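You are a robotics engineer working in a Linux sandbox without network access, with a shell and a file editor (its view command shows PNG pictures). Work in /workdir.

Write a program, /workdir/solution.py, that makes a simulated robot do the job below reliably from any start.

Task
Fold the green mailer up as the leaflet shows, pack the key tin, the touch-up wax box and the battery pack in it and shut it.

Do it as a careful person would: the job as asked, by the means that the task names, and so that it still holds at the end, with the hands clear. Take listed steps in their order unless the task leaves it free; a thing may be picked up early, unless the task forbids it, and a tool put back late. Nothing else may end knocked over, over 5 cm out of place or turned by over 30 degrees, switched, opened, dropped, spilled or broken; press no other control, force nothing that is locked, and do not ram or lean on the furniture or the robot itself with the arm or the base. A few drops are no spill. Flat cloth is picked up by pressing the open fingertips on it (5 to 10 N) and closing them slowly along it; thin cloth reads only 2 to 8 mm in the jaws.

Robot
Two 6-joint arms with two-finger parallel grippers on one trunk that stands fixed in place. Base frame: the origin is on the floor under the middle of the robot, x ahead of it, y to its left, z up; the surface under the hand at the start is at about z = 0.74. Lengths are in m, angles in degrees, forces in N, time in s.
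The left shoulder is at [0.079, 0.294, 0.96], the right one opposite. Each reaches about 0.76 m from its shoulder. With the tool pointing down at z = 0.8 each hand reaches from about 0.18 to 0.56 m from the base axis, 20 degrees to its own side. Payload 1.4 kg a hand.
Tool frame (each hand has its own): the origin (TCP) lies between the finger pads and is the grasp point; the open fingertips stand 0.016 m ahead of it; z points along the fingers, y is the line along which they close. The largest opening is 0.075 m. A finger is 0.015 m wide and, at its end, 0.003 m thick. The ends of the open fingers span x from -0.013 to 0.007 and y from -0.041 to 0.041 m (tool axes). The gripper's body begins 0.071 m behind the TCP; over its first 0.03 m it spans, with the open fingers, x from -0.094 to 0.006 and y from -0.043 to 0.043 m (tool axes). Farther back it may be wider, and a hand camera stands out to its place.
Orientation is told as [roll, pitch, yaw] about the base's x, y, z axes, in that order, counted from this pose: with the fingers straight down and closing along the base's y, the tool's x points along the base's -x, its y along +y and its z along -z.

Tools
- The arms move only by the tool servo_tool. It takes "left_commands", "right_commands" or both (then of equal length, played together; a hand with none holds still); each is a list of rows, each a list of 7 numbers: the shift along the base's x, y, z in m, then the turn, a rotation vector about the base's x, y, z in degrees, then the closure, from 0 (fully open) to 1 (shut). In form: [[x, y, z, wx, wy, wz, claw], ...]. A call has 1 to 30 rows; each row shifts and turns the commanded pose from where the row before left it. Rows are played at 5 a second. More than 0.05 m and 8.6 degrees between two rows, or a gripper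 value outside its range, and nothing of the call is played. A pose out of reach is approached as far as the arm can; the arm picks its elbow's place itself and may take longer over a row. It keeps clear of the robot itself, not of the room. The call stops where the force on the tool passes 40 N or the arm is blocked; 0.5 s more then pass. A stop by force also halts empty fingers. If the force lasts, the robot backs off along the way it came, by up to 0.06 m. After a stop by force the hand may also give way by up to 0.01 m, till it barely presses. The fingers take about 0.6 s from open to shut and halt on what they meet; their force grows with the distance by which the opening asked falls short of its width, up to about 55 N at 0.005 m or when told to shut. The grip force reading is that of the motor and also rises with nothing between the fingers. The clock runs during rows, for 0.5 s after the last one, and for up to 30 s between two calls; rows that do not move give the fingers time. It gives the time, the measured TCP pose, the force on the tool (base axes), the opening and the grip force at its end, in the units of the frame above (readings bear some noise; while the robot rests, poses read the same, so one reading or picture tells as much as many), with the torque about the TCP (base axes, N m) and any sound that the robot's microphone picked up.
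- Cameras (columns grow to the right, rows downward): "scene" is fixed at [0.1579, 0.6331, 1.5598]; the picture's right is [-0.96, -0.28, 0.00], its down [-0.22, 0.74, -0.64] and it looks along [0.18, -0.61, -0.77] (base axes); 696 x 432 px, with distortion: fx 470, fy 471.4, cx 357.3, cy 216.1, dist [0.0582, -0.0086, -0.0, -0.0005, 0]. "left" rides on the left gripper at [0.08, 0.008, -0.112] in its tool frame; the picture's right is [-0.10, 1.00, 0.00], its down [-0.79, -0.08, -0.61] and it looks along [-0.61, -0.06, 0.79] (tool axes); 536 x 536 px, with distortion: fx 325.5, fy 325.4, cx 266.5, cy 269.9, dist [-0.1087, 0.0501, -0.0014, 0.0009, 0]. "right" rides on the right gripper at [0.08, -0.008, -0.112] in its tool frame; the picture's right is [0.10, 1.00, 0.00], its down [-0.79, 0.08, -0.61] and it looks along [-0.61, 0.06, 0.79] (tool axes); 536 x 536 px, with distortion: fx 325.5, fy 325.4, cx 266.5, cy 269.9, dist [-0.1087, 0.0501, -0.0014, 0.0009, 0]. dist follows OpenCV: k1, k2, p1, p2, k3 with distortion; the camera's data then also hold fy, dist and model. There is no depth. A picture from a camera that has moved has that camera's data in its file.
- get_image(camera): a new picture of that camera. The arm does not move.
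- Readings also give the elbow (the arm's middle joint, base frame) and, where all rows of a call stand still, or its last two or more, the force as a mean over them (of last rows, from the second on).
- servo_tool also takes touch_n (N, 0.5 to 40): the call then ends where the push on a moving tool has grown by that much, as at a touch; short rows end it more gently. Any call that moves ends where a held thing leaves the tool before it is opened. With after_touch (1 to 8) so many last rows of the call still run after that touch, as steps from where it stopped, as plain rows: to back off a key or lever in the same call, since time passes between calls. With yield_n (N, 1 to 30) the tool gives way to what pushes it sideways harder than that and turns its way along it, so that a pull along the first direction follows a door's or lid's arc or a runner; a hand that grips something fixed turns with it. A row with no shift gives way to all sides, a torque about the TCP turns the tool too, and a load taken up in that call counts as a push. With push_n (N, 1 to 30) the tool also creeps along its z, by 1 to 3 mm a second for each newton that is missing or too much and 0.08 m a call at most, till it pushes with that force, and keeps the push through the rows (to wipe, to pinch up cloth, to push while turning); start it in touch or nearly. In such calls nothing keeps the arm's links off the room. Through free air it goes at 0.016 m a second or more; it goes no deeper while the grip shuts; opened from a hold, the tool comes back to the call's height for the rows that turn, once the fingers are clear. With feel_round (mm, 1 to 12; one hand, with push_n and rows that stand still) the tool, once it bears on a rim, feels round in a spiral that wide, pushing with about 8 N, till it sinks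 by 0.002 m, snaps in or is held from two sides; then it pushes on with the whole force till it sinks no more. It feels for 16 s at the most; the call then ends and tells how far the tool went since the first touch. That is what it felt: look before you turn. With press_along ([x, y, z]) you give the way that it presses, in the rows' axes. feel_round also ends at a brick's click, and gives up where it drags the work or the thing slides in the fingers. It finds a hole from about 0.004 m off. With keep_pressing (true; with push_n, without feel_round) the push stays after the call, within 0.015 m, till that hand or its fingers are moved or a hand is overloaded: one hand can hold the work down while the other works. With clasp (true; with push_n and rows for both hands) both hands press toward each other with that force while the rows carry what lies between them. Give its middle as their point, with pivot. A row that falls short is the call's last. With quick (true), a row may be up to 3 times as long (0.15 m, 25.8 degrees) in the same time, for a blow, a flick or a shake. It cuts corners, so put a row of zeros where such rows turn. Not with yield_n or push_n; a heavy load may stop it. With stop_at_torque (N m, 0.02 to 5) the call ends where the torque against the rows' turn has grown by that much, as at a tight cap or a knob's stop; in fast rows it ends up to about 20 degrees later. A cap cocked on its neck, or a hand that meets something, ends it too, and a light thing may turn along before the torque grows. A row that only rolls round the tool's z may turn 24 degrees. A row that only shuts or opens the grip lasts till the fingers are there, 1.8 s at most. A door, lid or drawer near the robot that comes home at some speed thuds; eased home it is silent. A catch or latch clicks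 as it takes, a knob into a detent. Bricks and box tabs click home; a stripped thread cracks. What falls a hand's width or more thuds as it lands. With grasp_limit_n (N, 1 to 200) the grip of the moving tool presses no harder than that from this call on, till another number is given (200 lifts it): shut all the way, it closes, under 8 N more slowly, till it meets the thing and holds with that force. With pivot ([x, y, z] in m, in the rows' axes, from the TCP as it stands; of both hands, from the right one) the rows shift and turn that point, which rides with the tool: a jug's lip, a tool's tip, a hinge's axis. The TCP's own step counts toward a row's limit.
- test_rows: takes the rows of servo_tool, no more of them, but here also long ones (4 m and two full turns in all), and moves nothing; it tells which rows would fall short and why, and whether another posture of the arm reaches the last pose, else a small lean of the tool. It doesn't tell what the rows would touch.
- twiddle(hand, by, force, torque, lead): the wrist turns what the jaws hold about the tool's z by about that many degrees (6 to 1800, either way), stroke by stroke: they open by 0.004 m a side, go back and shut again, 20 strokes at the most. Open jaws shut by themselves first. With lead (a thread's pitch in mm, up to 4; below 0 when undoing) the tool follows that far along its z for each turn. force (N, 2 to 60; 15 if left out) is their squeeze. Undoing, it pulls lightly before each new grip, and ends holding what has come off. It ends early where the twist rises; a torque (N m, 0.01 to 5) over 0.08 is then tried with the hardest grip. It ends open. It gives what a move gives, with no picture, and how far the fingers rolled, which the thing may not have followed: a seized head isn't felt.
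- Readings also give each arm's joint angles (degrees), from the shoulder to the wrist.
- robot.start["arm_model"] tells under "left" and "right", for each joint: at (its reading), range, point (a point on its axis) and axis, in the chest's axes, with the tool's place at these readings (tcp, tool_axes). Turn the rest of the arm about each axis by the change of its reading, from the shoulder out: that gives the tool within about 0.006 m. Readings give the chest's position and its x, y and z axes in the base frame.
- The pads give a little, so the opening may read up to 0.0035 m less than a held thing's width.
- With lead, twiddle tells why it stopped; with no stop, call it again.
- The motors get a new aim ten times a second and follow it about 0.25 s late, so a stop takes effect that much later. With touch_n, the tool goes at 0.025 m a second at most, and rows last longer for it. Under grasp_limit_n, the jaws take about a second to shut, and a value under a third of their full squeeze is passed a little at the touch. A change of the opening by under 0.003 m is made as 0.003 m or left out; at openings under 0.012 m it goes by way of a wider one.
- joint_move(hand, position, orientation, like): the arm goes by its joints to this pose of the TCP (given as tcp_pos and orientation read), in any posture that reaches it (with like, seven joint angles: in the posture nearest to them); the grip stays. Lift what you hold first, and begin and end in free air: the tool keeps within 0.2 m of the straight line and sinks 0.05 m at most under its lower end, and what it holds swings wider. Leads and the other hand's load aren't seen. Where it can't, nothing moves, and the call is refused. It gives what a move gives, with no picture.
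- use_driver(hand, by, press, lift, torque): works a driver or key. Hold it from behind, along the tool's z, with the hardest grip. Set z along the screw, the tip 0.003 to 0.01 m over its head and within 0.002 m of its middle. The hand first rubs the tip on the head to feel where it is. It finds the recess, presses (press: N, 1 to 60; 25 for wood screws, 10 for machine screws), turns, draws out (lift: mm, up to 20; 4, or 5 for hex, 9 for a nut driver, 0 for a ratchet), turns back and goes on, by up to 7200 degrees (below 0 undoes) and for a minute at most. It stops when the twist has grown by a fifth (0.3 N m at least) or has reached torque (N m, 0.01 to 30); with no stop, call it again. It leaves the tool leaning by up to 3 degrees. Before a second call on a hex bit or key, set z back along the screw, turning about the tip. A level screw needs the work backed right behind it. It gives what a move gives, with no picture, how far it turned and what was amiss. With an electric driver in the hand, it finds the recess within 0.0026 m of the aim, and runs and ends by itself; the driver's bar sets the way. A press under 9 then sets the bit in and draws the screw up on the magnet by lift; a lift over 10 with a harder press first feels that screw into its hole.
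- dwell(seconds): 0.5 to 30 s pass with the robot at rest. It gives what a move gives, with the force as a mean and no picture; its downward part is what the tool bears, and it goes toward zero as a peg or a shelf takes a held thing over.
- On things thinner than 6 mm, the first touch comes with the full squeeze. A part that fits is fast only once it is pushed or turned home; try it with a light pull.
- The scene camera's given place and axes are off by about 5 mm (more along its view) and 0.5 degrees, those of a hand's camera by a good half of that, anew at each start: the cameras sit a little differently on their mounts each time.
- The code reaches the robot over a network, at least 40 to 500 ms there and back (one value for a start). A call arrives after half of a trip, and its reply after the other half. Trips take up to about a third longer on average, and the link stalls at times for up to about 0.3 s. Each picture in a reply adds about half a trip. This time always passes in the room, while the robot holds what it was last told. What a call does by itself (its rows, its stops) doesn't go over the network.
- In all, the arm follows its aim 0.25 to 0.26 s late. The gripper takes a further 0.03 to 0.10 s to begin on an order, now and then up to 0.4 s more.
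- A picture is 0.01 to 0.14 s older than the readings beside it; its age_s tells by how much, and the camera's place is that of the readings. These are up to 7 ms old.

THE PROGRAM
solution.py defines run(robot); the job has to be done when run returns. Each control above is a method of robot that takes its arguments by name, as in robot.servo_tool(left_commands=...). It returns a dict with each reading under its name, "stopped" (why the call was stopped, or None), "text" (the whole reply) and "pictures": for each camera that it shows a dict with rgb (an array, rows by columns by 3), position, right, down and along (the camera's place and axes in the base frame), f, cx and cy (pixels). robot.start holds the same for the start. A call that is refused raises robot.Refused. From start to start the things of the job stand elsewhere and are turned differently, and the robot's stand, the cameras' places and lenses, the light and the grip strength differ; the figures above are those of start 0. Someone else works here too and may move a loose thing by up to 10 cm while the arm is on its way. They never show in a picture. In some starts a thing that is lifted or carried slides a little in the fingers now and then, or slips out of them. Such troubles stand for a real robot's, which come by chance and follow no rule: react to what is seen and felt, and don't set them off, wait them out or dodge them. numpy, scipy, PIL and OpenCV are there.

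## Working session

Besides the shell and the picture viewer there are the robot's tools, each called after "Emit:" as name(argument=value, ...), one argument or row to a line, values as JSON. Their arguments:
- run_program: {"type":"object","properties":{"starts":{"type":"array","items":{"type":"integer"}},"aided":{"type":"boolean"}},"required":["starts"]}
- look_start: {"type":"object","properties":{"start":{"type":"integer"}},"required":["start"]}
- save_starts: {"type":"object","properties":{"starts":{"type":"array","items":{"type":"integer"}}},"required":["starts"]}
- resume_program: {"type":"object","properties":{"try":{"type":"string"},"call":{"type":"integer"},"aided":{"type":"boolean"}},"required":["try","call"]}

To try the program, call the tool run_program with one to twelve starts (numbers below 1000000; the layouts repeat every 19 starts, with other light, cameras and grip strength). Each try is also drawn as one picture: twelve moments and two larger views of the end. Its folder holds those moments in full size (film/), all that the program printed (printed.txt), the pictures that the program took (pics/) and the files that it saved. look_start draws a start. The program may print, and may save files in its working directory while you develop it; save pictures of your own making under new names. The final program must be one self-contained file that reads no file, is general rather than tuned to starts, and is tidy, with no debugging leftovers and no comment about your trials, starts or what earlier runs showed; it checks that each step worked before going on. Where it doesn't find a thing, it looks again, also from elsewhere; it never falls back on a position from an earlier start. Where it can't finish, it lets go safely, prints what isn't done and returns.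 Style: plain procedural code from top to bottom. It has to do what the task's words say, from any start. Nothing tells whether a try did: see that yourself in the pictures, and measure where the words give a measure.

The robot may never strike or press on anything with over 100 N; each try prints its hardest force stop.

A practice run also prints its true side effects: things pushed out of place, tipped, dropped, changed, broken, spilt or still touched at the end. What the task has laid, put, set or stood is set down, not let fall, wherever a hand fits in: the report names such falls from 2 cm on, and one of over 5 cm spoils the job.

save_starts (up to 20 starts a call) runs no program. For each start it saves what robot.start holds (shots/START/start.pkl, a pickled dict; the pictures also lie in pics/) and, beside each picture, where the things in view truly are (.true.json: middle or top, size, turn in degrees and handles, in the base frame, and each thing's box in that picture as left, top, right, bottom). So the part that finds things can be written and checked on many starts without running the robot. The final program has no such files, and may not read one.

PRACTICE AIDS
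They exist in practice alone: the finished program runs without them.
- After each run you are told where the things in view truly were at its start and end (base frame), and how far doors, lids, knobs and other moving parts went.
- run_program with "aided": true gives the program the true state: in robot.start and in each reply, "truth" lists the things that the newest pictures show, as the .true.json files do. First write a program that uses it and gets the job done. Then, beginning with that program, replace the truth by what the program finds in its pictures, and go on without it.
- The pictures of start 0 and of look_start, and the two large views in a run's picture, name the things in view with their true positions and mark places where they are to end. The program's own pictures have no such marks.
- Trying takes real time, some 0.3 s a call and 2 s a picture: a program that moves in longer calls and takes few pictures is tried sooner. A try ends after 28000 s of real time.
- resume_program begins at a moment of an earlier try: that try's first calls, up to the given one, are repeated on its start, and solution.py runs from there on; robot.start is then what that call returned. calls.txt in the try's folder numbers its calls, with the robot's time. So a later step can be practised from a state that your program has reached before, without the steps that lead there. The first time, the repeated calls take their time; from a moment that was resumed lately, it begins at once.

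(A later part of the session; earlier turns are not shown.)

```bash
cd /workdir/src; cat e_find.py g_pack.py z_run.py
```

```text
# ---------------------------------------------------------------- finding the mailer, the hands and the things

def placed(points, places):
    """The points of a body that lies on the table, for each of these places (x, y and yaw)."""
    c, s = np.cos(places[:, 2:] * RAD), np.sin(places[:, 2:] * RAD)
    x, y, z = np.moveaxis(points, -1, 0)
    return np.stack([places[:, :1] + c * x - s * y, places[:, 1:2] + s * x + c * y, TABLE + z + 0 * c], -1)


def shown_at(shots, images, points):
    """Sums over the pictures of the values at the points, and of how well the points are in view."""
    total = cover = 0
    for shot, image in zip(shots, images):
        camera = camera_of(shot, S.x)
        rays, pixels = points - camera[0], project(shot, camera, points)
        clear = sample(shot.clear, pixels) * (rays @ camera[1][:, 2] > 0.6 * np.linalg.norm(rays, axis=-1))
        total, cover = total + sample(image, pixels) * clear, cover + clear
    return total, cover


def best_place(score, middle, spread, count):
    """Searches ever more narrowly for the place with the highest score."""
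    rng = np.random.default_rng(0)
    tries = middle + rng.uniform(-1, 1, (count, 3)) * spread
    for step in (12, 7, 4, 2, 1, 0):
        scores = score(tries)
        best = tries[np.argsort(-scores)[:12]]
        tries = np.vstack([best, best[rng.integers(12, size=250)] + rng.normal(0, step, (250, 3))])
    return best[0], scores.max()


def match_mailer(shots, middle, spread):
    """The place at which the panels whose angles are known cover the most green, and how well they do."""
    points = in_mailer_frame(card_points(S.x, 27, ~CARRIES[unsure_hinges(20)].any(0)))

    def score(places):
        total, cover = shown_at(shots, [2 * shot.green - 1 for shot in shots], placed(points, places))
        return (total / np.maximum(cover, 1)).mean(1)

    return best_place(score, middle, spread, 8000)


def side_view(h, x, y):
    return leaned(h, (vec(x, y * SIDE[h], 950), sided(h, rz(-25) @ ry(-10) @ DOWN)))


def wide_views():
    """Ever more pictures of the table: the scene with the arms out of the way, then from the hands."""
    travel({h: far_pose(h) for h in HANDS}, OPENING)
    S.views = shots = [take("scene")]
    yield shots
    for x, y in ((430, 260), (560, 220), (330, 120)):
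        travel({h: side_view(h, x, y) for h in HANDS})
        shots += [take(h) for h in HANDS]
        yield shots


def find_mailer(middle, spread):
    for shots in wide_views():
        S.x[PLACE], share = match_mailer(shots, middle, spread)
        may_have_moved(12, 4)
        if share > 0.6 and track(shots[:1] + shots[1:][-2:], 0.45):
            return
    raise Trouble("finding the mailer")


def look_from_above(twice=False):
    """Looks with both hands; twice, from two places, shows a wall that the first look sees edge-on."""
    shots = []
    for back in (85, 0) if twice else (0,):
        travel({h: rest_pose(h, back) for h in HANDS}, OPENING)
        shots += [take(h) for h in HANDS]
    return track(shots, 0.45)


def survey(*unsure):
    """Looks at the mailer with both hands, and searches for it if it isn't where it should be.
    The hinges that are named may stand at any angle."""
    expect("base", 0, 0)
    may_have_moved(3, 1)
    may_have_bent(2, *NAMES[1:])
    may_have_bent(40, *unsure)
    if look_from_above(bool(unsure)):
        return
    for doubt in (0, 12):
        may_have_bent(doubt, *NAMES[1:])
        find_mailer(S.x[PLACE].copy(), vec(150, 150, 50))
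        may_have_bent(40, *unsure)
        if look_from_above(True):
            return
    raise Trouble("making out the mailer's shape")


def find_fingertips(shot):
    """Corrects the camera's place on its mount from where the open fingertips show against the green card."""
    h = shot.name
    p, R = arm_pose(h, shot.q[h] + joint_error(h, shot.q[h]))
    camera, rows, misses = camera_of(shot, S.x), [], []
    for s in (1, -1):
        tip = p + R @ [6, s * (shot.gap[h] / 2 + 2), 16]
        pixel = project(shot, camera, tip)
        along = unit(pixel - project(shot, camera, tip - R @ [0, 5 * s * 0.3, 5]))
        a, b = np.meshgrid(np.arange(-26, 18, 0.25), np.arange(-22, 22, 0.25), indexing="ij")
        window = pixel + a[..., None] * along + b[..., None] * vec(along[1], -along[0])
        excess = sample(shot.excess, window)
        card = np.median(excess[-20:])
        labels = ndimage.label(excess < (card + np.percentile(excess[:40], 10)) / 2)[0]
        finger = labels == np.argmax(np.bincount(labels[0], minlength=2)[1:]) + 1
        if np.median(sample(shot.green, window)[-20:]) < 0.8 or not finger.any() or a[finger].max() > 16:
            return False
        seen = window[finger & (a > a[finger].max() - 2)].mean(0)
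        slopes = np.stack([project(shot, camera, tip + 0.1 * e) - pixel for e in np.eye(3)], -1) * 10
        J = np.zeros((2, len(S.x)))
        J[:, MOUNT[h]] = -np.hstack([slopes, np.cross(tip, slopes)]) @ camera[2][MOUNT[h]].T
        rows.append(J)
        misses.append(seen - pixel)
    correct(np.vstack(rows), np.concatenate(misses), 0.7)
    return True


def learn_arm(h):
    """Looks at the flat blank from several postures, which shows the errors of the arm's readings."""
    s = SIDE[h]
    middle = vec(np.clip(S.x[0], 300, 390), S.x[1], TABLE)
    for shift, R in (((20, 80, 170), rz(-30) @ ry(-5)), ((0, 80, 120), rz(-80) @ ry(-5)),
                     ((30, 60, 130), rz(-50) @ ry(5) @ rx(-20)), ((10, 60, 100), rz(-50) @ ry(-20) @ rx(15)),
                     ((40, 30, 100), rz(10))):
        swing(h, leaned(h, (middle + vec(*shift) * [1, s, 1], sided(h, R @ DOWN))), OPENING)
        look(h)
    for x in (0, 15, 30):
        swing(h, leaned(h, (vec(np.clip(S.x[0], 285, 420) + x, S.x[1], TABLE + 60), sided(h, rz(-20) @ ry(-8) @ DOWN))))
        shot = take(h)
        found = find_fingertips(shot)
        track([shot], 0.33)
        if found:
            break
    swing(h, far_pose(h))


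def find_table(shots):
    """Finds the table's near, right and left edges: its top is light, and the floor round it is dark."""
    xs, ys = np.arange(100, 620, 8.0), np.arange(-520, 520, 8.0)
    points = block(xs, ys, (TABLE,))
    x, y, _ = in_mailer_frame(points).T
    total = cover = 0
    for shot in shots:
        (light, seen), (green, _) = (shown_at([shot], [image], points) for image in (shot.rgb[..., 0], shot.green))
        bare = (x > 0) & (np.abs(y) < 300) & (seen > 0.9) & (green < 0.1)
        if bare.sum() > 100:
            top = np.clip(6 * (light / np.percentile(light[bare], 70) - 0.5), -1, 1)
            total, cover = total + np.where(green > 0.5, 1, top) * (seen > 0.9), cover + (seen > 0.9)
    votes = (total / np.maximum(cover, 1) - 0.3).reshape(len(xs), len(ys))
    sums = votes[::-1].cumsum(0)[::-1].cumsum(1)
    near, right, left = np.unravel_index((sums[:, None] - sums[..., None]).argmax(), (len(xs), len(ys), len(ys)))
    S.table = SimpleNamespace(near=xs[near] - 4, right=ys[right] + 4, left=ys[left] + 4)


def table_margin(points):
    x, y = points[..., 0], points[..., 1]
    return np.minimum(x - S.table.near, np.minimum(y - S.table.right, S.table.left - y))


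def thing_colours(shot):
    """How much more red, and how much more yellow, each pixel is than the table."""
    logs = np.log(shot.rgb + 14)
    tints = np.stack([logs[..., 0] - logs[..., 1], logs[..., 1] - logs[..., 2]], -1)
    table = (shot.clear > 0) & (shot.green < 0.2) & (shot.rgb[..., 1] > 50) & (shot.rgb[..., 1] < 235)
    a, b = np.moveaxis(tints - (np.median(tints[table], axis=0) if table.any() else 0), -1, 0)
    maps = {"red": np.clip((a - b - 0.06) / 0.11, 0, 1) * (a > -0.12),
            "yellow": np.clip((b - np.abs(a) - 0.06) / 0.14, 0, 1) * (1 - shot.green)}
    return {colour: ndimage.grey_closing(image.astype(np.float32), 7 if shot.name in HANDS else 3) for colour, image in maps.items()}


def match_outline(shots, images, size, near):
    """The place near this one at which a block of this size covers the colour best, and how well it does.
    Its sides count for much, since glare can hide the colour of its top."""
    half, share = vec(*size[:2]) / 2, np.linspace(-0.85, 0.85, 6)
    out = np.repeat([[1, 0], [-1, 0], [0, 1], [0, -1]], len(share), 0)
    edge = out + np.abs(out[:, ::-1]) * np.tile(share, 4)[:, None]
    rim, length = edge * half, np.abs(out[:, ::-1]) @ half

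    def score(places):
        sums = np.zeros((3, 2, len(places)))
        for shot, image in zip(shots, images):
            eye = camera_of(shot, S.x)[0] - placed(np.c_[rim, 0 * length], places)
            yaw = np.arctan2(out[:, 1], out[:, 0]) + places[:, 2:] * RAD
            facing = (np.cos(yaw) * eye[..., 0] + np.sin(yaw) * eye[..., 1]) / np.linalg.norm(eye, axis=-1)
            side, top = np.clip(4 * facing - 0.5, 0, 1) * length / 20, size[2] + 0 * facing
            for part, ring, height, weight in (
                    (0, rim, top / 4, side), (0, rim, top * 0.7, side), (1, rim / 2, top, 1), (1, rim - 2.5 * out, top, 1),
                    (2, rim + 3 * out, top * (facing < 0), 1), (2, rim + 9 * out, top * (facing < 0), 1)):
                points = placed(np.dstack([np.broadcast_to(ring, (*yaw.shape, 2)), height]), places)
                sums[part] += (np.array(shown_at([shot], [image], points)) * weight).sum(2)
        sides, top, around = sums[:, 0] / np.maximum(sums[:, 1], [[6], [36], [24]])
        sides = np.where(sums[0, 1] < 6, np.maximum(sides, top), sides)
        return 0.45 * sides + 0.55 * top - 1.5 * around

    return best_place(score, vec(*near, 0), vec(16, 16, 90), 700)


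def spot_thing(shots, thing, middle, reach, enough):
    """Looks round the middle for the thing's colour, and takes the patch that has its outline rather than that
    of another thing. Tells whether there is one."""
    images = [thing_colours(shot)[thing.colour] for shot in shots]
    xs, ys = (np.arange(m - reach, m + reach + 1, 5.0) for m in middle[:2])
    grid = np.stack([*np.meshgrid(xs, ys, indexing="ij"), np.full((len(xs), len(ys)), TABLE + 10)], -1)
    total, cover = shown_at(shots, images, grid)
    colour = total / np.maximum(cover, 1)
    patches = ndimage.gaussian_filter(colour, 2.5) - ndimage.gaussian_filter(colour, 7)
    patches *= (patches == ndimage.maximum_filter(patches, 7)) & (np.abs(grid[..., 0] - 480) < 320) & (np.abs(grid[..., 1]) < 480)
    best = enough
    for i in np.argsort(-patches.ravel())[:min(4, (patches > 0.08).sum())]:
        fits = [(*match_outline(shots, images, size, grid.reshape(-1, 3)[i, :2]), size, other)
                for other in S.things if other.colour == thing.colour for size in other.ways_to_lie]
        place, score, size, which = max(fits, key=lambda fit: fit[1] - 0.004 * fit[2][2])
        note(thing, fits)
        if which is thing and score > best:
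            best, thing.place, thing.size = score, place, size
    return best > enough


def find_things(things):
    """Searches the table for these things, which the standing parts of the mailer may hide in part."""
    for shots in wide_views():
        shots = [SimpleNamespace(**{**vars(shot), "clear": shot.clear * (shot.green < 0.9)}) for shot in shots]
        things = [thing for thing in things if not spot_thing(shots, thing, vec(450, 0), 480, 0.62)]
        if not things:
            return
    raise Trouble("finding the %s" % things[0].name)


# ---------------------------------------------------------------- moving and packing the things

GRIP_HEIGHT = 6.5
PACKING_LEANS = (27, 18, 35)
ALL_LEANS = PACKING_LEANS + (8, 45, -4, -16, -26)


def list_things():
    """Each thing with its size, its colour, and its place across the box with the hand's roll there."""
    return [SimpleNamespace(name=name, size=size, ways_to_lie=[size], colour=colour, slot=slot, roll=roll, place=None)
            for name, size, colour, slot, roll in (("key tin", (70, 42, 16), "red", 47, 8),
                                                   ("touch-up wax box", (85, 32, 16), "red", -46, -8),
                                                   ("battery pack", (52, 30, 18), "yellow", -2, 0))]


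def footprint(size, places):
    return placed(block(*(np.linspace(-0.5, 0.5, 4) * length for length in size[:2]), (0,)), np.atleast_2d(places))


def grip_pose(place, size, lean):
    R = rz(place[2]) @ ry(-lean) @ DOWN
    return vec(*place[:2], TABLE + max(GRIP_HEIGHT, size[2] - 14)) - R @ TIP, R


def room_for(h, place, size, lean):
    p, R = grip_pose(place, size, lean)
    return min(ease(h, (p, R)), ease(h, (p + 80 * UP, R)), clearances(h, [(p, R, OPENING)])[0] - 8)


def best_grip(h, place, size, leans):
    """The room that the best grip on a thing leaves the hand, with that grip's way round and lean."""
    grips = [(room_for(h, place + [0, 0, half_turn], size, lean), half_turn, lean) for half_turn in (0, 180) for lean in leans]
    return max(grips, key=lambda grip: min(grip[0], 9) + grip[0] / 50 - abs(grip[2] - 27) / 10)


def hand_for(thing):
    return "left" if thing.place[1] > np.clip(S.x[1], -20, 20) else "right"


def look_closely(h, thing):
    """Corrects a thing's place from the hand over it. Tells how far it lay from where it was taken to be."""
    before = thing.place
    if not spot_thing([take(h)], thing, before, 130, 0.45):
        raise Trouble("the %s is not where it was" % thing.name)
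    thing.place[2] = before[2] + (thing.place[2] - before[2] + 90) % 180 - 90
    return np.linalg.norm(thing.place - before)


def pull_closer(h, thing):
    """Draws a thing that can't be gripped where it lies toward an easier place, under the shut fingers."""
    way = vec(S.x[0] + 120, S.x[1] + 260 * SIDE[h], 0) - vec(*thing.place[:2], 0)
    way = unit(way + [-1, 0, 0]) * 65
    R = rz(np.arctan2(thing.place[1] - 300 * SIDE[h], thing.place[0] - 60) / RAD) @ ry(-10) @ DOWN
    top = lambda: vec(*thing.place[:2], TABLE + thing.size[2] + 1)
    R = leaned(h, (top() - R @ TIP, R))[1]
    swing(h, (top() - R @ [0, 0, 120], R), OPENING)
    look_closely(h, thing)
    origin, axes = mailer_frame()
    glide(h, [(top() + 15 * UP - R @ [0, 0, 35], R, 0)] + [
        pushing(h, in_mailer_frame(top() + k * way), axes.T @ R, (pull * unit(way) - force * UP) @ axes)
        for k, pull, force in ((0, 0, 0), (0, 0, 5), (0, 0, 10), (0.1, 3, 10), (1, 3, 10))], 10)
    say(h)
    back_out(h)
    thing.place = thing.place + 0.8 * way
    set_gap(h, OPENING)
    look_closely(h, thing)


def pick(h, thing, leans):
    """Takes a thing across its width and lifts it clear of the others. Gives the hand's lean."""
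    for _ in range(6):
        room, half_turn, lean = best_grip(h, thing.place, thing.size, leans)
        if room < 3:
            pull_closer(h, thing)
            continue
        thing.place[2] += half_turn
        p, R = grip_pose(thing.place, thing.size, lean)
        swing(h, (p + 80 * UP, R), OPENING)
        if look_closely(h, thing) < 12:
            break
    else:
        raise Trouble("the %s can't be gripped where it lies" % thing.name)
    p, R = grip_pose(thing.place, thing.size, lean)
    glide(h, [(p + 30 * UP, R, min(thing.size[1] + 30, OPENING)), (p, R)], 15)
    set_gap(h, 0, grasp_limit_n=25)
    say(h)
    S.carried = thing
    carry(h, line(h, [(p + 40 * UP, R)], 15))
    return lean


def carry(h, rows):
    """Moves with a thing in the jaws, and checks that it is still there."""
    thing, done = S.carried, play({h: rows})
    if abs(S.reply[h + "_finger_gap"] * 1000 + 1 - thing.size[1]) > 5:
        length, width, height = thing.ways_to_lie[0]
        thing.ways_to_lie[1:] = (length, height, width), (width, height, length)
        S.carried = None
        raise Trouble("the %s is not held" % thing.name)
    if not done:
        raise Trouble("the hand was stopped with the %s" % thing.name)


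def release(h):
    set_gap(h, S.carried.size[1] + 8)
    S.carried = None


def in_the_way(size, places, route, margin=0):
    """Which places of a thing the blank touches on its route, or the hands at their work on it."""
    points = footprint(vec(*size) + 2 * margin, places)
    hit = np.zeros(points.shape[:2], bool)
    for start, end in zip(route, route[1:]):
        for place in np.linspace(start, end, 8):
            x, y, _ = np.moveaxis((points - [*place[:2], 0]) @ rz(place[2]), -1, 0)
            lid = end is not route[-1] or np.array_equal(place, start)
            hit |= (np.abs(y) < np.interp(x, (-137, -136, -76, -75, 75, 76, 235, 236, 305, 306),
                                          (-1, 164, 164, 244, 244, 164, 156, 100, 100, -1))) & (lid | (x < 165))
    for place, width in zip(route[1:], (38, 48)):
        x, y, _ = np.moveaxis(points - [*place[:2], 0], -1, 0)
        hit |= (np.abs(x - 12) < width) & (np.abs(y) < 305)
    return hit.any(1)


def free_place(h, thing, lean, route):
    """The nearest place on the table at which a thing is out of the way and easy to take again."""
    places = block(np.arange(260, 591 - thing.size[0] / 2, 8.0), route[-1][1] + SIDE[h] * np.arange(180, 400, 8.0), (0,))
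    margin = table_margin(footprint(thing.size, places)).min(1)
    cost = np.linalg.norm(places[:, :2] - thing.place[:2], axis=1) + 6 * np.maximum(35 - margin, 0)
    cost += 2000 * in_the_way(thing.size, places, route, 6)
    for other in S.things:
        if other is not thing:
            apart = np.abs(footprint(other.size, other.place)[0, :, None, :2] - places[:, :2]) - vec(*thing.size[:2]) / 2
            cost += 40 * np.maximum(-(apart - [14, 30]).max(2).min(0), 0)
    for i in np.argsort(cost):
        if margin[i] > 12 and min(room_for(h, places[i], thing.size, a) for a in (lean, 27)) > 6:
            return places[i]
    raise Trouble("there is no room for the %s" % thing.name)


def set_aside(thing, route):
    h = hand_for(thing)
    lean = pick(h, thing, ALL_LEANS)
    place = free_place(h, thing, lean, route)
    p, R = grip_pose(place, thing.size, lean)
    carry(h, arc(h, [(p + 40 * UP, R)]))
    carry(h, line(h, [(p + z * UP, R) for z in (25, 12, 6, 2, -2)]))
    release(h)
    thing.place = place
    glide(h, [(p + 25 * UP, R), (p + 80 * UP, R, OPENING)], 20)
    look_closely(h, thing)


def is_packed(thing):
    x, y, _ = in_mailer_frame(vec(*thing.place[:2], TABLE))
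    return abs(x) < 50 and abs(y) < 80


def pack(thing):
    h = hand_for(thing)
    swing(OTHER[h], far_pose(OTHER[h]))
    if best_grip(h, thing.place, thing.size, PACKING_LEANS)[0] < 5:
        set_aside(thing, [S.x[PLACE]])
    lean = pick(h, thing, PACKING_LEANS)
    R = rx(thing.roll) @ ry(-max(lean, 26)) @ DOWN
    point = vec(4, thing.slot, CARD + max(GRIP_HEIGHT, thing.size[2] - 14) + thing.size[1] / 2 * abs(np.sin(thing.roll * RAD)))
    p, axes = true_pose(h)
    out = max(265 - abs(in_mailer_frame(p)[1]), 0)
    carry(h, line(h, [(p + mailer_frame()[1] @ spot(h, 0, out, 0), axes)]))
    carry(h, arc(h, [at(spot(h, -15, 250, 55), R)]))
    carry(h, line(h, [at(spot(h, -20, 170, 98), R)]))
    confirm(h)
    carry(h, line(h, [at(vec(-20, thing.slot, 98), R)]))
    look(h)
    carry(h, line(h, [at(point + vec(-8, 0, 62), R), at(point + 12 * UP, R)], 20))
    carry(h, line(h, [at(point - 2 * UP, R)], 5))
    say(h)
    release(h)
    slide(h, [point + 25 * UP, vec(-20, thing.slot * 0.8, 95)], R, step=25)
    origin, axes = mailer_frame()
    thing.place = vec(*(origin + axes @ point)[:2], S.x[2])
    set_gap(h, OPENING)
    spot_thing([take(h)], thing, thing.place, 60, 0.45)
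    slide(h, [spot(h, -25, 200, 115)], R)


# ---------------------------------------------------------------- the job

def withdraw():
    """Sets down what is carried, and takes both hands off the mailer."""
    for h in HANDS:
        S.aim[h] = read_pose(S.reply, h)
        p, R = S.aim[h]
        if S.carried and S.gap[h] == 0 and S.reply[h + "_finger_gap"] > 0.01:
            play({h: steps((p, R, 0), (vec(*p[:2], TABLE + 20), R, 0), 10)}, touch_n=8)
            release(h)
            p, R = S.aim[h]
        if p[2] < TABLE + 200:
            gap = max(S.gap[h], S.reply[h + "_finger_gap"] * 1000 + 18)
            away = 50 * UP - 50 * R[:, 2] if R[2, 2] < -0.6 else -90 * R[:, 2]
            play({h: [(p, R, gap)] * 3 + steps((p, R, gap), (p + away, R, gap), 20)})
    S.carried = None


def attempt(aim, step):
    try:
        step()
    except Trouble as trouble:
        print("%s: %s" % (aim, trouble))
        withdraw()
        may_have_moved(8, 3)


def achieve(aim, is_done, step, check, tries=3):
    """Does a step and checks it, till its aim is reached. The step is told how often it has been tried."""
    for count in range(tries):
        if not is_done():
            attempt(aim, lambda: step(count))
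            check()
    if not is_done():
        raise Trouble(aim)
    stage(aim)


def make_room(goal):
    """Sets aside the things that lie in the way, and squares the blank up on the table."""
    squared = vec(np.clip(S.x[0], 310, goal[0]), goal[1], 0)

    def route():
        return S.x[PLACE], S.x[PLACE] if near(squared, 26, 10) else squared, goal

    def blocking():
        return [thing for thing in S.things if in_the_way(thing.size, thing.place, route())]

    def step(count):
        if not blocking():
            slide_blank(squared)
            survey()
        for thing in blocking():
            set_aside(thing, route())

    def check():
        find_things(S.things)
        track(S.views[:1], 0.45)

    achieve("making room for the blank", lambda: near(squared, 26, 10) and not blocking(), step, check, 9)


def square_box(goal, shift=16, yaw=6):
    achieve("squaring the box up", lambda: near(goal, shift, yaw), lambda count: shift_box(goal), survey)


def fold_walls(goal):
    def bend_up(h):
        achieve("bending the %s side's end up" % h, lambda: angle(h + " inner") > 18, lambda count: raise_handle(h),
                lambda: survey(h + " inner"), 4)

    def raise_back(count):
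        bend_up("left")
        fold_back("left", goal, 159 + min(2 * count, 4))

    bend_up("right")
    achieve("raising the back wall", lambda: angle("back") > 64, raise_back, lambda: survey("back", "front", "left inner"), 4)
    for force in (29, 34, 38):
        if angle("front") < 78:
            attempt("raising the front wall", lambda: fold_front("left", force))
            survey("front")
    achieve("raising the front wall", lambda: angle("front") > 68, lambda count: fold_front("left", 34), lambda: survey("front"), 2)


def turn_ears_in(h, goal, most, enough):
    square_box(goal)
    hold(OTHER[h], spot(h, 0, -40, 0), upright(OTHER[h], 27, 10))
    fold_ears(h, most, enough)
    back_out(OTHER[h])


def check_side(h):
    """Looks at a side wall after a try to lock it. One that has sprung open may have any shape."""
    survey(h + " outer")
    if not is_locked(h):
        for name, value, spread in (("top", 25, 10), ("inner", 65, 15), ("front ear", 72, 10), ("back ear", 72, 10)):
            expect(h + " " + name, value, spread)
        may_have_bent(0 if is_locked(OTHER[h]) else 9, "front", "back")
        survey(h + " outer")


def fold_sides(goal):
    ears = {h: (h + " front ear", h + " back ear") for h in HANDS}
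    for h in ("right", "left"):
        achieve("folding the %s ears in" % h, lambda: min(map(angle, ears[h])) >= 60,
                lambda count: turn_ears_in(h, goal, 142 + 4 * count, 60), lambda: survey(*ears[h]))
    for h in ("right", "left"):
        def roll(count):
            """Once the end walls are upright, the side wall jams under an ear that stands out."""
            most, enough = (158, 78) if is_locked(OTHER[h]) else (146, 60)
            if angle(h + " outer") < 25 and min(map(angle, ears[h])) < enough:
                turn_ears_in(h, goal, most, enough)
                survey(*ears[h])
            square_box(goal)
            roll_side(h)

        achieve("locking the %s side" % h, lambda: is_locked(h), roll, lambda: check_side(h))


def pack_things():
    for thing in S.things:
        achieve("packing the " + thing.name, lambda: is_packed(thing), lambda count: pack(thing),
                lambda: is_packed(thing) or find_things([thing]), 4)
    survey()


def shut_box():
    def squared(step):
        def do(count):
            square_box(vec(378, 8, 0), 15, 5)
            step(count)
        return do

    wings = "left wing", "right wing"
    achieve("folding the flap", lambda: angle("flap") > 45, squared(lambda count: fold_flap("left", 96 + 6 * count)),
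            lambda: survey("flap"))
    achieve("folding the wings", lambda: min(map(angle, wings)) > 84, squared(lambda count: fold_wings()), lambda: survey(*wings))
    achieve("tucking the flap in", lambda: angle("lid") > 62, squared(lambda count: tuck_flap("left")), lambda: survey("lid", "flap"), 4)
    achieve("pressing the lid shut", lambda: angle("lid") > 86.5, lambda count: press_lid("left"), lambda: survey("lid"))


def run(robot):
    begin(robot)
    S.things = list_things()
    try:
        first_shots = [make_shot(robot.start, name) for name in robot.start["pictures"]]
        find_mailer(vec(370, 0, 0), vec(230, 260, 180))
        for h in HANDS:
            learn_arm(h)
        find_things(S.things)
        find_table(S.views + first_shots)
        goal = vec(max(np.clip(S.x[0] - 15, 390, 405), S.table.near + 130), np.clip(S.x[1], 20, 50), 0)
        make_room(goal)
        fold_walls(goal)
        fold_sides(goal)
        pack_things()
        shut_box()
        print("The mailer is folded, packed and shut.")
    except (Trouble, robot.Refused) as trouble:
        print("Not done: %s, and what comes after it." % trouble)
        withdraw()
```

```bash
cd /workdir/src; cat f_fold.py h_close.py
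```

```text
# ---------------------------------------------------------------- folding

PALM = vec(6, 0, -71)


def spot(h, x, y, z):
    """A point for the left hand, as it is for the left hand or mirrored for the right one."""
    return vec(x, y * SIDE[h], z)


def slide(h, points, R, tip=TIP, step=30.0):
    glide(h, [at(point, R, tip) for point in points], step)


def hover(h, point, R):
    """Brings the shut fingers over a point of the mailer. Gives the tool axes, leaned as far as the arm needs."""
    R = mailer_frame()[1].T @ leaned(h, at(point, R))[1]
    swing(h, at(point + vec(-30, 0, 95), R), 0)
    return R


def press(h, point, R, force):
    point = vec(*point[:2], CARD + 3)
    glide(h, [at(point + vec(-14, 0, 37), R), at(point + 9 * UP, R)]
          + [pushing(h, point, R, -UP * force * k) for k in (0, 0.15, 0.4, 0.7, 1)], 20)
    say(h)
    if tip_place(h)[2] > 22:
        raise Trouble("the %s hand could not press the mailer down" % h)
    may_have_moved(3, 1)


def hold(h, point, R, force=22.0):
    """Presses the mailer onto the table with the shut fingers."""
    R = hover(h, point, R)
    confirm(h)
    press(h, point, R, force)
    return R


def ease_off(h, *shifts):
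    """Takes the push off the tool and moves it on by these shifts in the mailer's frame."""
    p, R = true_pose(h)
    glide(h, [(p, R)] + [(p + mailer_frame()[1] @ shift, R) for shift in shifts], 20)


def back_out(h, distance=90.0):
    p, R = true_pose(h)
    glide(h, [(p + 2 * UP, R), (p + 10 * UP - distance * R[:, 2], R)], 25)


def slide_blank(goal):
    """Slides the flat blank to the goal under the fingers of both hands, which lean the way that they go."""
    start, force = S.x[PLACE].copy(), 10
    points = {h: spot(h, np.clip(365 - (start[0] + goal[0]) / 2, -40, 95), 80, CARD + 3) for h in HANDS}
    ways = {h: unit(np.diff(placed(points[h][None], np.array([start, goal])), axis=0)[0, 0]) for h in HANDS}
    axes = {h: hold(h, points[h], turn(9 * np.cross(UP, ways[h] @ rz(start[2]))) @ upright(h, 0, 4), force) for h in HANDS}

    def pose(h, ahead=0):
        return pushing(h, points[h] + ahead, axes[h], force * (0.55 * ways[h] @ mailer_frame()[1] - UP))

    poses = {h: [] for h in HANDS}
    for k in np.linspace(0, 1, 9)[1:]:
        S.x[PLACE] = start + (goal - start) * k
        for h in HANDS:
            poses[h].append(pose(h))
    if play({h: line(h, poses[h], 60) for h in HANDS}):
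        say('left'); say('right')
        play({h: line(h, [pose(h, np.clip(points[h] - tip_place(h), -20, 20) * [1, 1, 0])], 5) for h in HANDS})
    say('left'); say('right')
    left, right = (tip_place(h) - points[h] for h in HANDS)
    S.x[PLACE] += *(mailer_frame()[1] @ (left + right) / 2)[:2], (right - left)[0] / 160 / RAD
    move({h: line(h, [true_pose(h), (true_pose(h)[0] + 70 * UP, true_pose(h)[1])]) for h in HANDS})
    may_have_moved(15, 5)


def pry(h, edge, out, length, R, finger, top, preload=25.0, gap=46.0):
    """Presses one pad against the edge of a flat panel and carries the edge up by friction, which leaves the
    panel standing open a little."""
    tip = pad(finger, gap)
    swing(h, at(edge + 8 * out + 60 * UP, R, tip), gap)
    slide(h, [edge + 8 * out + 14 * UP], R, tip)
    may_have_moved(1.5, 0.5)
    confirm(h)
    slide(h, [edge + 5 * out + 5 * UP, edge + 5 * out - 4 * UP], R, tip, 5)
    say(h, tip)
    slide(h, [edge + out * (5 - (preload + 5) * k / 6) + UP * (k / 2 - 4) for k in range(1, 7)], R, tip)
    say(h, tip)
    path = [edge - out * preload + UP * z for z in np.arange(-0.3, 3.5, 0.7)]
    path += [edge + out * (length * (np.cos(a * RAD) - 1) - preload) + UP * length * np.sin(a * RAD)
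             for a in np.linspace(6, top, 13)]
    slide(h, path, R, tip)
    say(h, tip); peek(h)
    ease_off(h, 0.6 * length * out - 0.1 * length * UP, 0.6 * length * out + 30 * UP)
    may_have_moved(5, 2)


def raise_handle(h):
    """Bends up the inner wall of one side, while the other hand holds the blank next to it."""
    swing(h, far_pose(h))
    hold(OTHER[h], spot(h, 16, 118, 0), sided(h, ry(-5) @ rx(40) @ DOWN), 15)
    pry(h, spot(h, 0, 229.6, 0), spot(h, 0, 1, 0), 65, sided(h, rx(-16) @ DOWN), SIDE[h], 65)
    expect(h + " top", 2, 2)
    expect(h + " inner", 31, 4)
    back_out(OTHER[h])


def take_handle(h):
    """Stands the inner wall upright between the jaws and grips it."""
    R, outer = sided(h, rx(-25) @ DOWN), pad(SIDE[h], OPENING)
    end = on_panel(h + " inner", spot(h, 0, 229.6, 0))
    start = spot(h, 22, abs(end[1]) + 12, 0)
    swing(h, at(start + 80 * UP, R, outer), OPENING)
    confirm(h)
    slide(h, [start + 8 * UP], R, outer)
    glide(h, [(*at(spot(h, 22, y, z), R, pad(SIDE[h], gap)), gap) for y, z, gap in ((202, 9, 50), (178, 15, 10))], 8)
    set_gap(h, 0, grasp_limit_n=200)
    if S.reply[h + "_finger_gap"] < 0.001:
        raise Trouble("the side wall is not held")


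def tilted(point, tilt, pivot=-122.0):
    """A point of the blank, when the blank is tilted up about a line across it."""
    return vec(pivot, 0, 0) + ry(-tilt) @ (point - vec(pivot, 0, 0))


def handle_pose(h, tilt, slope=65):
    """The hand's pose on the handle, for a tilt of the blank and a slope of the handle."""
    R = sided(h, rx(slope - 90) @ DOWN)
    return at(tilted(spot(h, 22, 166.5, 3) - 16 * R[:, 2], tilt), ry(-tilt) @ R)


def move_by_handle(h, goal, tilt):
    """Slides the mailer to the goal by the gripped wall and tilts its far end up on the way."""
    start, poses = S.x[PLACE].copy(), []
    for k in np.linspace(0.1, 1, 10):
        S.x[PLACE] = start + (goal - start) * k
        poses.append(handle_pose(h, tilt * k ** 0.6))
    glide(h, poses, 12)


def drop_handle(h, tilt):
    p, R = handle_pose(h, tilt, 45)
    glide(h, [(p, R), (p, R, 20), (p - 15 * R[:, 2], R, 40), (p - 80 * R[:, 2], R)], 12)
    expect(h + " top", 2, 2)
    expect(h + " inner", 32, 3)


def lid_axes(h, point, slope):
    """Tool axes with which the flat side of the shut fingers lies under the lid."""
    spin = max(min(slope - 90, 0), -np.interp(point[2], (55, 115), (5, 65)))
    yaw, aside = np.interp(abs(point[1]), (90, 180), (5, 22)), np.interp(slope, (90, 122, 145), (75, 58, 34))
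    return sided(h, rz(yaw) @ rx(-aside) @ DOWN @ rz(spin))


def lid_pose(h, point, slope):
    return at(point, lid_axes(h, point, slope))


def polar(h, hinge, slope, radius, y):
    """A point at this slope and distance from a hinge across the blank."""
    return spot(h, hinge + radius * np.cos(slope * RAD), y, HALF_CARD + radius * np.sin(slope * RAD))


def across(h, back, aside):
    """Tool axes with the jaws closing along the mailer's x, leaning toward the robot and to the hand's side."""
    return sided(h, ry(-back) @ rx(-aside) @ rz(-90) @ DOWN)


def prop_lid(h, goal):
    """Brings the blank to the goal and leaves it tilted, with its lid on the other hand's fingers."""
    o = OTHER[h]
    take_handle(h)
    move_by_handle(h, goal, 32)
    say(h); peek(h)
    if S.reply[h + "_finger_gap"] < 0.001:
        raise Trouble("the side wall is not held")
    swing(o, lid_pose(o, spot(o, 140, 182, 100), 90), 0)
    glide(o, [lid_pose(o, spot(o, x, y, z), 28) for x, y, z in ((142, 175, 72), (148, 68, 72), (135, 68, 115), (128, 68, 140))], 15)
    say(o); peek('scene')
    drop_handle(h, 32)
    S.x[PLACE] += -20, 0, -6 * SIDE[h]
    expect("base", 25, 2.5)
    may_have_moved(12, 4)


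def crease_front(h):
    """Holds the front wall down while the other hand lifts all the rest."""
    o = OTHER[h]
    point = spot(h, -84, 30, 0)
    R = hover(h, point, across(h, 14, 12))
    confirm(h)
    expect("base", 0, 0)
    S.x[0] += 8
    press(h, point, R, 22)
    peek(h, 'scene')
    glide(o, [lid_pose(o, polar(o, -59, a, 235, 68), a + 10) for a in range(36, 85, 6)], 15)
    say(o); peek('scene')
    glide(o, [lid_pose(o, polar(o, -59, a, 235, 68), a + 10) for a in range(78, 29, -6)], 20)
    back_out(h, 80)
    peek('scene')


def crease_moment(angle, rest=0.0):
    """What the crease of the front or back wall takes to be bent to an angle from where it rests, in N mm.
    Far over, the ears bear on the side walls and add to it."""
    return 10.5 * np.clip(angle - rest, 0, 20 + 0.38 * (angle - 20)) + np.interp(angle, (138, 150), (0, 250))


def press_base(h):
    """Presses the tilted base flat, which bends the back wall up over the other hand's fingers."""
    point = spot(h, -16, 45, 0)
    press(h, point, hover(h, point, across(h, 24, 20)), 22)
    may_have_moved(10, 3)
    expect("back", 52, 6)
    expect("front", 36, 4)
    expect("lid", 6, 4)
    expect(OTHER[h] + " wing", 10, 6)


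def slope_of(h, hinge, tip=TIP):
    x, _, z = tip_place(h, tip)
    return np.arctan2(z - 7, x - hinge) / RAD


def sweep_lid(h, first, most, last):
    """Pushes the lid over the base from behind, and lets it come back. Far over, the fingers slide down
    to the back wall, which spares the lid's crease."""
    def pose(a, moment):
        radius = np.interp(a, (60, 105, 122, 138), (135, 120, 90, 52))
        point = polar(h, 59, a + np.interp(a, (118, 138), (3, -6)), radius, 60)
        way = ry(-a) @ vec(-np.interp(a, (110, 125, 139, 147), (0, 0.6, 0.6, 0.3)), 0, 1)
        return pushing(h, point, lid_axes(h, point, a), way * moment / radius)

    done = push(h, [pose(a, crease_moment(a, first - 10)) for a in np.arange(most, first, -4)[::-1]], 14)
    say(h, tag=f'{slope_of(h, 59):.0f}'); peek('scene')
    if done and most > 140 and slope_of(h, 59) < most - 2:
        push(h, [pose(most, crease_moment(most) + 250)], 4)
        say(h, tag=f'{slope_of(h, 59):.0f}'); peek('scene')
    glide(h, [pose(a, 0.6 * crease_moment(a, 0.62 * (most - 20))) for a in np.arange(last, most, 7)[::-1]], 20)


def press_handle(h):
    R = sided(h, rx(-25) @ DOWN)
    glide(h, [pushing(h, spot(h, 22, 166.5, 3) - 16 * R[:, 2], R, -UP * force) for force in (0, 8, 16, 24)], 12)


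def start_back(h, goal):
    """Bends the back wall half way up, and leaves the other hand's fingers behind the lid."""
    prop_lid(h, goal + [8, 6 * SIDE[h], 2 * SIDE[h]])
    crease_front(h)
    press_base(h)
    sweep_lid(OTHER[h], angle("back"), 102, 42)
    expect("back", 51, 6)
    expect("lid", 2, 3)
    back_out(h, 80)
    may_have_moved(3, 1)
    confirm(h)


def fold_back(h, goal, most):
    """Sweeps the lid far over the base with the other hand, so that the back wall springs back to upright."""
    o = OTHER[h]
    if angle("back") < 30:
        start_back(h, goal)
    else:
        if not near(goal, 35, 12):
            take_handle(h)
            move_by_handle(h, goal, 0)
            drop_handle(h, 0)
            survey()
        behind = max(angle("back") - 20, 27)
        swing(o, lid_pose(o, polar(o, 59, behind, 135, 195), 90), 0)
        glide(o, [lid_pose(o, polar(o, 59, behind, 135, 60), behind)], 18)
    take_handle(h)
    press_handle(h)
    say(h); peek(h)
    sweep_lid(o, min(angle("back"), 60), most, 66)
    expect("back", 80, 5)
    expect("lid", 4, 6)
    expect(o + " wing", 3, 4)
    for side in HANDS:
        expect(side + " back ear", -12, 5)
    glide(o, [lid_pose(o, polar(o, 59, 62, 135, 195), 90)], 18)
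    swing(o, far_pose(o))
    drop_handle(h, 0)
    may_have_moved(8, 3)


def fold_front(h, force):
    """Sweeps the front wall far over the base, so that it springs back to upright."""
    o, start, R, tip = OTHER[h], angle("front"), across(h, 20, 33), pad(-SIDE[h], 30)

    def pose(a, moment, away=0.0):
        radius = 44
        point = polar(h, -59, 180 - a, radius, 42) if a > 70 else polar(h, -59, 180 - a, 63, 52) + 19 * R[:, 2]
        normal = vec(np.sin(a * RAD), 0, np.cos(a * RAD))
        return pushing(h, point - normal * HALF_CARD - vec(away, 0, 0), R, normal * moment / radius, tip)

    hold(o, spot(o, 25, 55, 0), across(o, 16, 30), 25)
    p, axes = pose(start, 0, 14)
    swing(h, (p + 60 * UP, axes), 30)
    confirm(h)
    if push(h, [pose(start, 0, 14)] + [pose(a, crease_moment(a, start)) for a in np.linspace(start, 153, 21)], 12):
        say(h, tip, f'{180 - slope_of(h, -59, tip):.0f}'); peek(h)
        push(h, [pose(158, force * 44)], 4)
    expect("front", 80, 5)
    may_have_bent(4, "back")
    for side in HANDS:
        expect(side + " front ear", -20, 5)
    say(h, tip, f'{180 - slope_of(h, -59, tip):.0f}'); peek(h)
    p, axes = pose(72, 0, 6)
    glide(h, [pose(a, 0.6 * crease_moment(a, 90)) for a in np.linspace(145, 80, 8)] + [(p, axes), (p + 60 * UP, axes)], 14)
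    may_have_moved(8, 3)
    back_out(o)


def front_grip(h, above=0.0):
    return at(on_panel("front", spot(h, -101 - above, 42, 0)), across(h, np.clip(90 - angle("front"), 5, 22), 25))


def shift_box(goal):
    """Slides the box to the goal by its standing front wall."""
    h = "left" if ease("left", front_grip("left")) > min(ease("right", front_grip("right")), 12) else "right"
    swing(h, front_grip(h, 75), 40)
    confirm(h)
    glide(h, [front_grip(h, 45), front_grip(h)], 20)
    set_gap(h, 0, grasp_limit_n=40)
    start, poses = S.x[PLACE].copy(), []
    for k in np.linspace(0, 1, 6):
        S.x[PLACE] = start + (goal - start) * k
        poses.append(front_grip(h))
    glide(h, poses, 12)
    say(h)
    let_go(h, 36, 70)
    may_have_moved(6, 2)


def upright(h, back=25.0, aside=0.0):
    """Tool axes with the jaws closing along the mailer's y, leaning away from the lid and to the hand's side."""
    return sided(h, rx(-aside) @ ry(-back) @ DOWN)


def is_locked(h):
    return angle(h + " outer") > 80


def fold_ears(h, most, enough):
    """Sweeps the two ears of one side far in, so that they spring back to about square. The finger's height
    keeps a loose wall short of upright meanwhile, or the ear would dig into the card below it."""
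    loose = not is_locked(OTHER[h])
    for wall, s, back, aside in (("front", -1, 10, 36), ("back", 1, 20 if loose else 26, 51)):
        ear = "%s %s ear" % (h, wall)
        if angle(ear) >= enough:
            continue

        def pose(e, force, slope, radius=45.0, away=0.0):
            angles = {ear: e, wall: slope}
            point, behind = (on_panel(ear, spot(h, s * 89, 95.1 + radius, -d - away), angles) for d in (7, 8))
            R = across(h, back, np.interp(e, (60, 115), (aside, 33)))
            return pushing(h, vec(*point[:2], max(point[2], 29)), R, (point - behind) * force)

        start, slope = min(angle(ear), 25), angle(wall)
        p, axes = pose(start, 0, slope, 75, 19 + 7 * s)
        swing(h, (p + 50 * UP, axes), 0)
        confirm(h)
        glide(h, [pose(start, 0, slope, 75, 19 + 7 * s), pose(start, 0, slope, 46, 18 + 5 * s)], 14)
        glide(h, [pose(e, np.interp(e - start, (0, 25), (0, 4)), np.interp(e, (20, 80), (87, 80)) if loose else slope)
                  for e in np.linspace(start, most, 15)], 12)
        say(h); peek(h)
        expect(ear, 75, 6)
        if loose:
            expect(wall, 73 - 5 * s, 6)
        p, axes = pose(62, 0, 84, 44, 6)
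        glide(h, [pose(e, np.interp(e, (80, most), (0, 3)), 86) for e in np.linspace(most - 12, 72, 6)]
              + [(p, axes), (p + spot(h, -15, 20, 70), axes)], 14)
        may_have_moved(3, 1)
        peek(h)


def press_ear(h, wall):
    """Grips an ear and presses it down, which stands its wall upright."""
    s, ear = 1 if wall == "back" else -1, "%s %s ear" % (h, wall)

    def pose(slope, force, e=86, back=0.0):
        R, angles = upright(h, 29 + s * (slope - 70) / 2, 4), {wall: slope, ear: e}
        return pushing(h, on_panel(ear, spot(h, s * 88, 139, 0), angles) - back * R[:, 2], R, -UP * force)

    start = angle(wall)
    glide(h, [(*pose(start, 0, 78, 55), 36), pose(start, 0, 78, 25), pose(start, 0, 80)], 20)
    set_gap(h, 0, grasp_limit_n=30)
    glide(h, [pose(a, force) for a, force in zip(np.linspace(start, 92, 5), (0, 3, 6, 9, 11))], 8)
    say(h); peek(h)


def let_go(h, gap=36.0, distance=50.0):
    p, R = true_pose(h)
    glide(h, [(p, R), (p, R, gap), (p, R), (p + distance * UP, R)], 25)


def roll_pose(h, y, z, roll, gap, inward=0.0, up=0.0):
    R = upright(h, np.interp(y, (100, 180), (42, 24)), roll)
    return (*pushing(h, spot(h, 24, y, z), R, spot(h, 0, -inward, up), pad(-SIDE[h], gap)), gap)


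def raise_side(h):
    """Raises a side wall from under its outer crease and turns its inner half loosely over the ears."""
    swing(h, roll_pose(h, 245, 75, 45, 0)[:2], 0)
    confirm(h)
    glide(h, [roll_pose(h, y, z, 45, 0) for y, z in ((243, 12), (190, 9), (178, 11))], 14)
    glide(h, [roll_pose(h, *row) for row in (
        (170, 30, 45, 0, 1, 1), (157, 51, 42, 0, 1, 1), (143, 67, 40, 20, 1, 1),
        (112, 86, 40, 60), (85, 98, 40, 75), (61, 99, 39, 75), (55, 84, 31, 62), (53, 66, 16, 54), (53, 58, 8, 50))], 8)


def squeeze(h, force):
    """Changes the force of a grip. The gripper leaves small changes out, so it may have to open a little first."""
    set_gap(h, 0, grasp_limit_n=force)
    if (S.reply[h + "_grasp_force"] > 22) != (force > 22):
        set_gap(h, S.reply[h + "_finger_gap"] * 1000 + 4)
        set_gap(h, 0, grasp_limit_n=force)


def lock_side(h):
    """Pinches the two halves of a side wall together and presses their ridge down with the gripper's palm,
    till the tabs click into their slots."""
    def palm(force):
        return push(h, [pushing(h, spot(h, -39, 95.5, 66), upright(h, 46), -UP * force, PALM)], 6)

    S.clicks = 0
    glide(h, [roll_pose(h, *row) for row in ((55, 48, 0, 46), (62, 38, 0, 39), (74, 31, 0, 28), (82, 28, 0, 22))], 5)
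    say(h); peek(h)
    for forces in ((0, 14, 24, 31, 37), (31, 37, 43), (31, 37, 43), (37, 43, 49)):
        squeeze(h, 200)
        say(h, tag='pinch'); peek(h)
        if S.reply[h + "_finger_gap"] < 0.0065:
            raise Trouble("the side wall has not come round its ears")
        squeeze(h, 7)
        for force in forces:
            if (S.clicks and force > 24) or not palm(force):
                break
            say(h, PALM); peek(h)
        if S.clicks:
            break
        palm(24)
    for name in ("outer", "top", "inner", "front ear", "back ear"):
        expect(h + " " + name, 90, 0.5)
    expect("front", 88.5, 1.2)
    expect("back", 89.5, 1.2)
    may_have_moved(4, 2)


def side_grip(h, force=0.0, above=0.0):
    return pushing(h, spot(h, 5, 95, 26 + above), upright(h, 28), -UP * force)


def hold_side(h):
    """Grips a locked side wall and presses it down."""
    swing(h, side_grip(h, above=80), 40)
    confirm(h)
    glide(h, [side_grip(h, above=55), side_grip(h)], 20)
    set_gap(h, 0, grasp_limit_n=40)
    glide(h, [side_grip(h, force) for force in (6, 14)], 10)


def roll_side(h):
    """Rolls a side wall over its ears and locks it. For the first side the other hand stands the end walls
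    upright by their other ears; for the second the first side does."""
    o = OTHER[h]
    first = not is_locked(o)
    if first:
        hold(o, spot(o, 0, 40, 0), upright(o, 25, 5))
    else:
        hold_side(o)
    raise_side(h)
    say(h); peek(h)
    if first:
        back_out(o, 100)
        press_ear(o, "front")
        let_go(o)
        press_ear(o, "back")
    lock_side(h)
    let_go(o, 36, 70)
    let_go(h, 36, 70)


# ---------------------------------------------------------------- shutting

def sideways(h, away=0.0):
    """Tool axes for the jaws to go round the standing lid from the side. Farther off, the tool turns a little
    to spare the wrist."""
    return sided(h, rz(2 + away / 9)) @ across(h, 0, 65 - away / 12)


def lid_grip(h, away=0.0):
    return at(on_panel("lid", spot(h, 176, 68, 0)) - away * sideways(h)[:, 2], sideways(h, away))


def hold_lid(h):
    """Pinches the lid across the flat wing."""
    swing(h, lid_grip(h, 100), 40)
    confirm(h)
    glide(h, [lid_grip(h, 85), lid_grip(h)], 20)
    set_gap(h, 0, grasp_limit_n=200)
    may_have_moved(4, 1.5)
    say(h); peek(h)


def release_lid(h):
    p, R = true_pose(h)
    glide(h, [(p, R), (p, R, 40), (p - 70 * R[:, 2], R)], 20)


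def bend(h, panel, hinge, out, length, reach, most):
    """Pushes a wing or the flap forward round its crease with one finger. Past square, the other finger
    closes in behind the lid."""
    R, start = sideways(h), np.clip(angle(panel) - 20, 0, 72)

    def pose(a, away=0.0, share=1.0):
        angles, gap = {panel: a}, 58 if a < 98 else reach * np.sin(a * RAD) + 8
        point, behind = (on_panel(panel, hinge + reach * out - d * UP, angles)
                         for d in (away + 2 + 3 * np.cos(a * RAD / 2) ** 2, 99))
        force = unit(point - behind) * share * crease_moment(a) * length / 190 / reach
        return (*pushing(h, point, R, force, pad(-SIDE[h], gap)), gap)

    p, axes, _ = pose(start, 19, 0)
    swing(h, (p - 70 * axes[:, 2], mailer_frame()[1] @ sideways(h, 110)), 58)
    confirm(h)
    glide(h, [pose(start, 19, 0)], 20)
    glide(h, [pose(a) for a in np.arange(most, start, -9)[::-1]], 12)
    say(h); peek(h)
    if most < 120:
        glide(h, [pose(a, 3, 0) for a in (80, 65, 50, 35)], 15)


def fold_flap(h, most):
    """Folds the flap only so far that its spring will press it against the front wall, which keeps the lid shut."""
    hold_lid(OTHER[h])
    bend(h, "flap", spot(h, 236.3, 20, 0), vec(1, 0, 0), 165, 42, most)
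    expect("flap", 58, 8)
    back_out(h, 80)
    release_lid(OTHER[h])


def fold_wing(h):
    """Pinches a wing flat against the lid, so that it will spring back to a little past square."""
    hinge, out = spot(h, 166, 87.2, 0), spot(h, 0, 1, 0)
    bend(h, h + " wing", hinge, out, 105, 36, 135)
    glide(h, [(*at(on_panel("lid", hinge - 26 * out + (gap / 2 - 6) * UP), sideways(h)), gap) for gap in (38, 30, 22, 14)], 12)
    set_gap(h, 0, grasp_limit_n=200)
    say(h); peek(h)
    expect(h + " wing", 100, 5)
    may_have_moved(4, 1.5)


def release_wing(h):
    """Opens the jaws round the lid and the wing, which springs back, and draws the hand off."""
    p, R = true_pose(h)
    forward = mailer_frame()[1] @ vec(-1, 0, 0)
    glide(h, [(p, R)] + [(p + forward * (gap / 2 - 6), R, gap) for gap in (14, 34, 54, 72)]
          + [(p + mailer_frame()[1] @ spot(h, -30, 110, 20), R)], 20)


def fold_wings():
    """One hand holds the lid while the other folds its wing, and then by that wing's pinch."""
    h = "right" if angle("right wing") > angle("left wing") + 20 else "left"
    hold_lid(OTHER[h])
    fold_wing(h)
    release_lid(OTHER[h])
    fold_wing(OTHER[h])
    for h in HANDS:
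        release_wing(h)
    may_have_moved(6, 3)


def lid_force(slope, point, toward_hinge=0.0, more=0.0):
    """The force at a point that holds the lid at this slope."""
    lever = (point - on_panel("lid", vec(122.1, 0, 0))) * [1, 0, 1]
    return ry(-90) @ unit(lever) * (0.92 * crease_moment(slope) / np.linalg.norm(lever) + more) - unit(lever) * toward_hinge


def ridge_pose(h, slope, flap, away=0.0):
    """The hand's pose astride the flap's crease, with one fingertip on the lid and one on the flap. A push
    toward the lid's hinge keeps the fingers from sliding off. On a steep lid the jaws stand askew, which spares the wrist."""
    angles = {"lid": slope, "flap": flap}
    ridge, behind, before = (on_panel(name, vec(236.3 + d, 0, -HALF_CARD), angles) for name, d in (("lid", 0), ("lid", -49), ("flap", 37)))
    span = behind - before
    back = np.arctan2(span[2], span[0]) / RAD
    z = across(h, max(back, np.interp(slope, (0, 20), (-12, -26))), np.interp(slope, (35, 60), (54, 45)))[:, 2]
    span[1] = -span @ z / z[1]
    gap, y = min(np.linalg.norm(span), OPENING), SIDE[h] * unit(span)
    middle = ridge + (behind - ridge) * gap / np.linalg.norm(span) - unit(span) * gap / 2
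    force = lid_force(slope, middle, np.interp(flap, (58, 110), (2, 11)) * np.interp(slope, (20, 38, 60), (1, 0.45, 0.15)))
    pose = pushing(h, middle + away * ry(-back) @ UP, np.c_[np.cross(y, z), y, z], force * (away == 0), vec(6, 0, 16))
    return (*pose, gap - 2 * (gap < 70))


def tuck_flap(h):
    """Squeezes the flap toward the lid, and lowers the two till the flap's end is behind the front wall."""
    o, start = OTHER[h], np.clip(angle("lid"), 0, 48)
    swing(o, rest_pose(o, 85), OPENING)
    p, R, _ = ridge_pose(h, start, 60, 32)
    swing(h, (p - 60 * R[:, 2], R), OPENING)
    confirm(h)
    glide(h, [ridge_pose(h, start, 60, away) for away in (32, 10)], 15)
    for slope, flap in ((4, 62), (9, 70), (13, 80), (16, 90), (19, 102), (22, 112), (33, 112), (43, 112)):
        glide(h, [ridge_pose(h, max(slope, start), flap)], 6)
        say(h); peek(o)
    expect("lid", max(45, start), 8)
    expect("flap", 108, 10)
    may_have_moved(8, 3)
    confirm(o)
    if angle("flap") < 103:
        raise Trouble("the flap is not bent far enough")
    glide(h, [ridge_pose(h, slope, 112) for slope in (52, 58, 63, 68)], 4)
    say(h); peek(o)
    glide(h, [ridge_pose(h, 71, 96)], 4)
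    say(h); peek(o)
    back_out(h, 80)
    expect("lid", 72, 8)
    expect("flap", 102, 5)
    may_have_moved(10, 3)


def press_lid(h):
    def pose(slope, more):
        point = on_panel("lid", vec(212, 0, -5), {"lid": slope})
        return pushing(h, point, across(h, 8, 25), lid_force(slope, point, 0, more))

    start = min(angle("lid"), 88)
    p, R = pose(start, -4)
    swing(OTHER[h], far_pose(OTHER[h]))
    swing(h, (p + 50 * UP, R), 0)
    confirm(h)
    glide(h, [(p + 8 * UP, R)], 20)
    push(h, [pose(slope, 6) for slope in np.linspace(start, 91, 4)] + [pose(91, 12)], 5)
    say(h); peek(h)
    ease_off(h, 10 * UP, 70 * UP)
    expect("lid", 90, 2)
    expect("flap", 90, 2)
    may_have_moved(4, 2)
```

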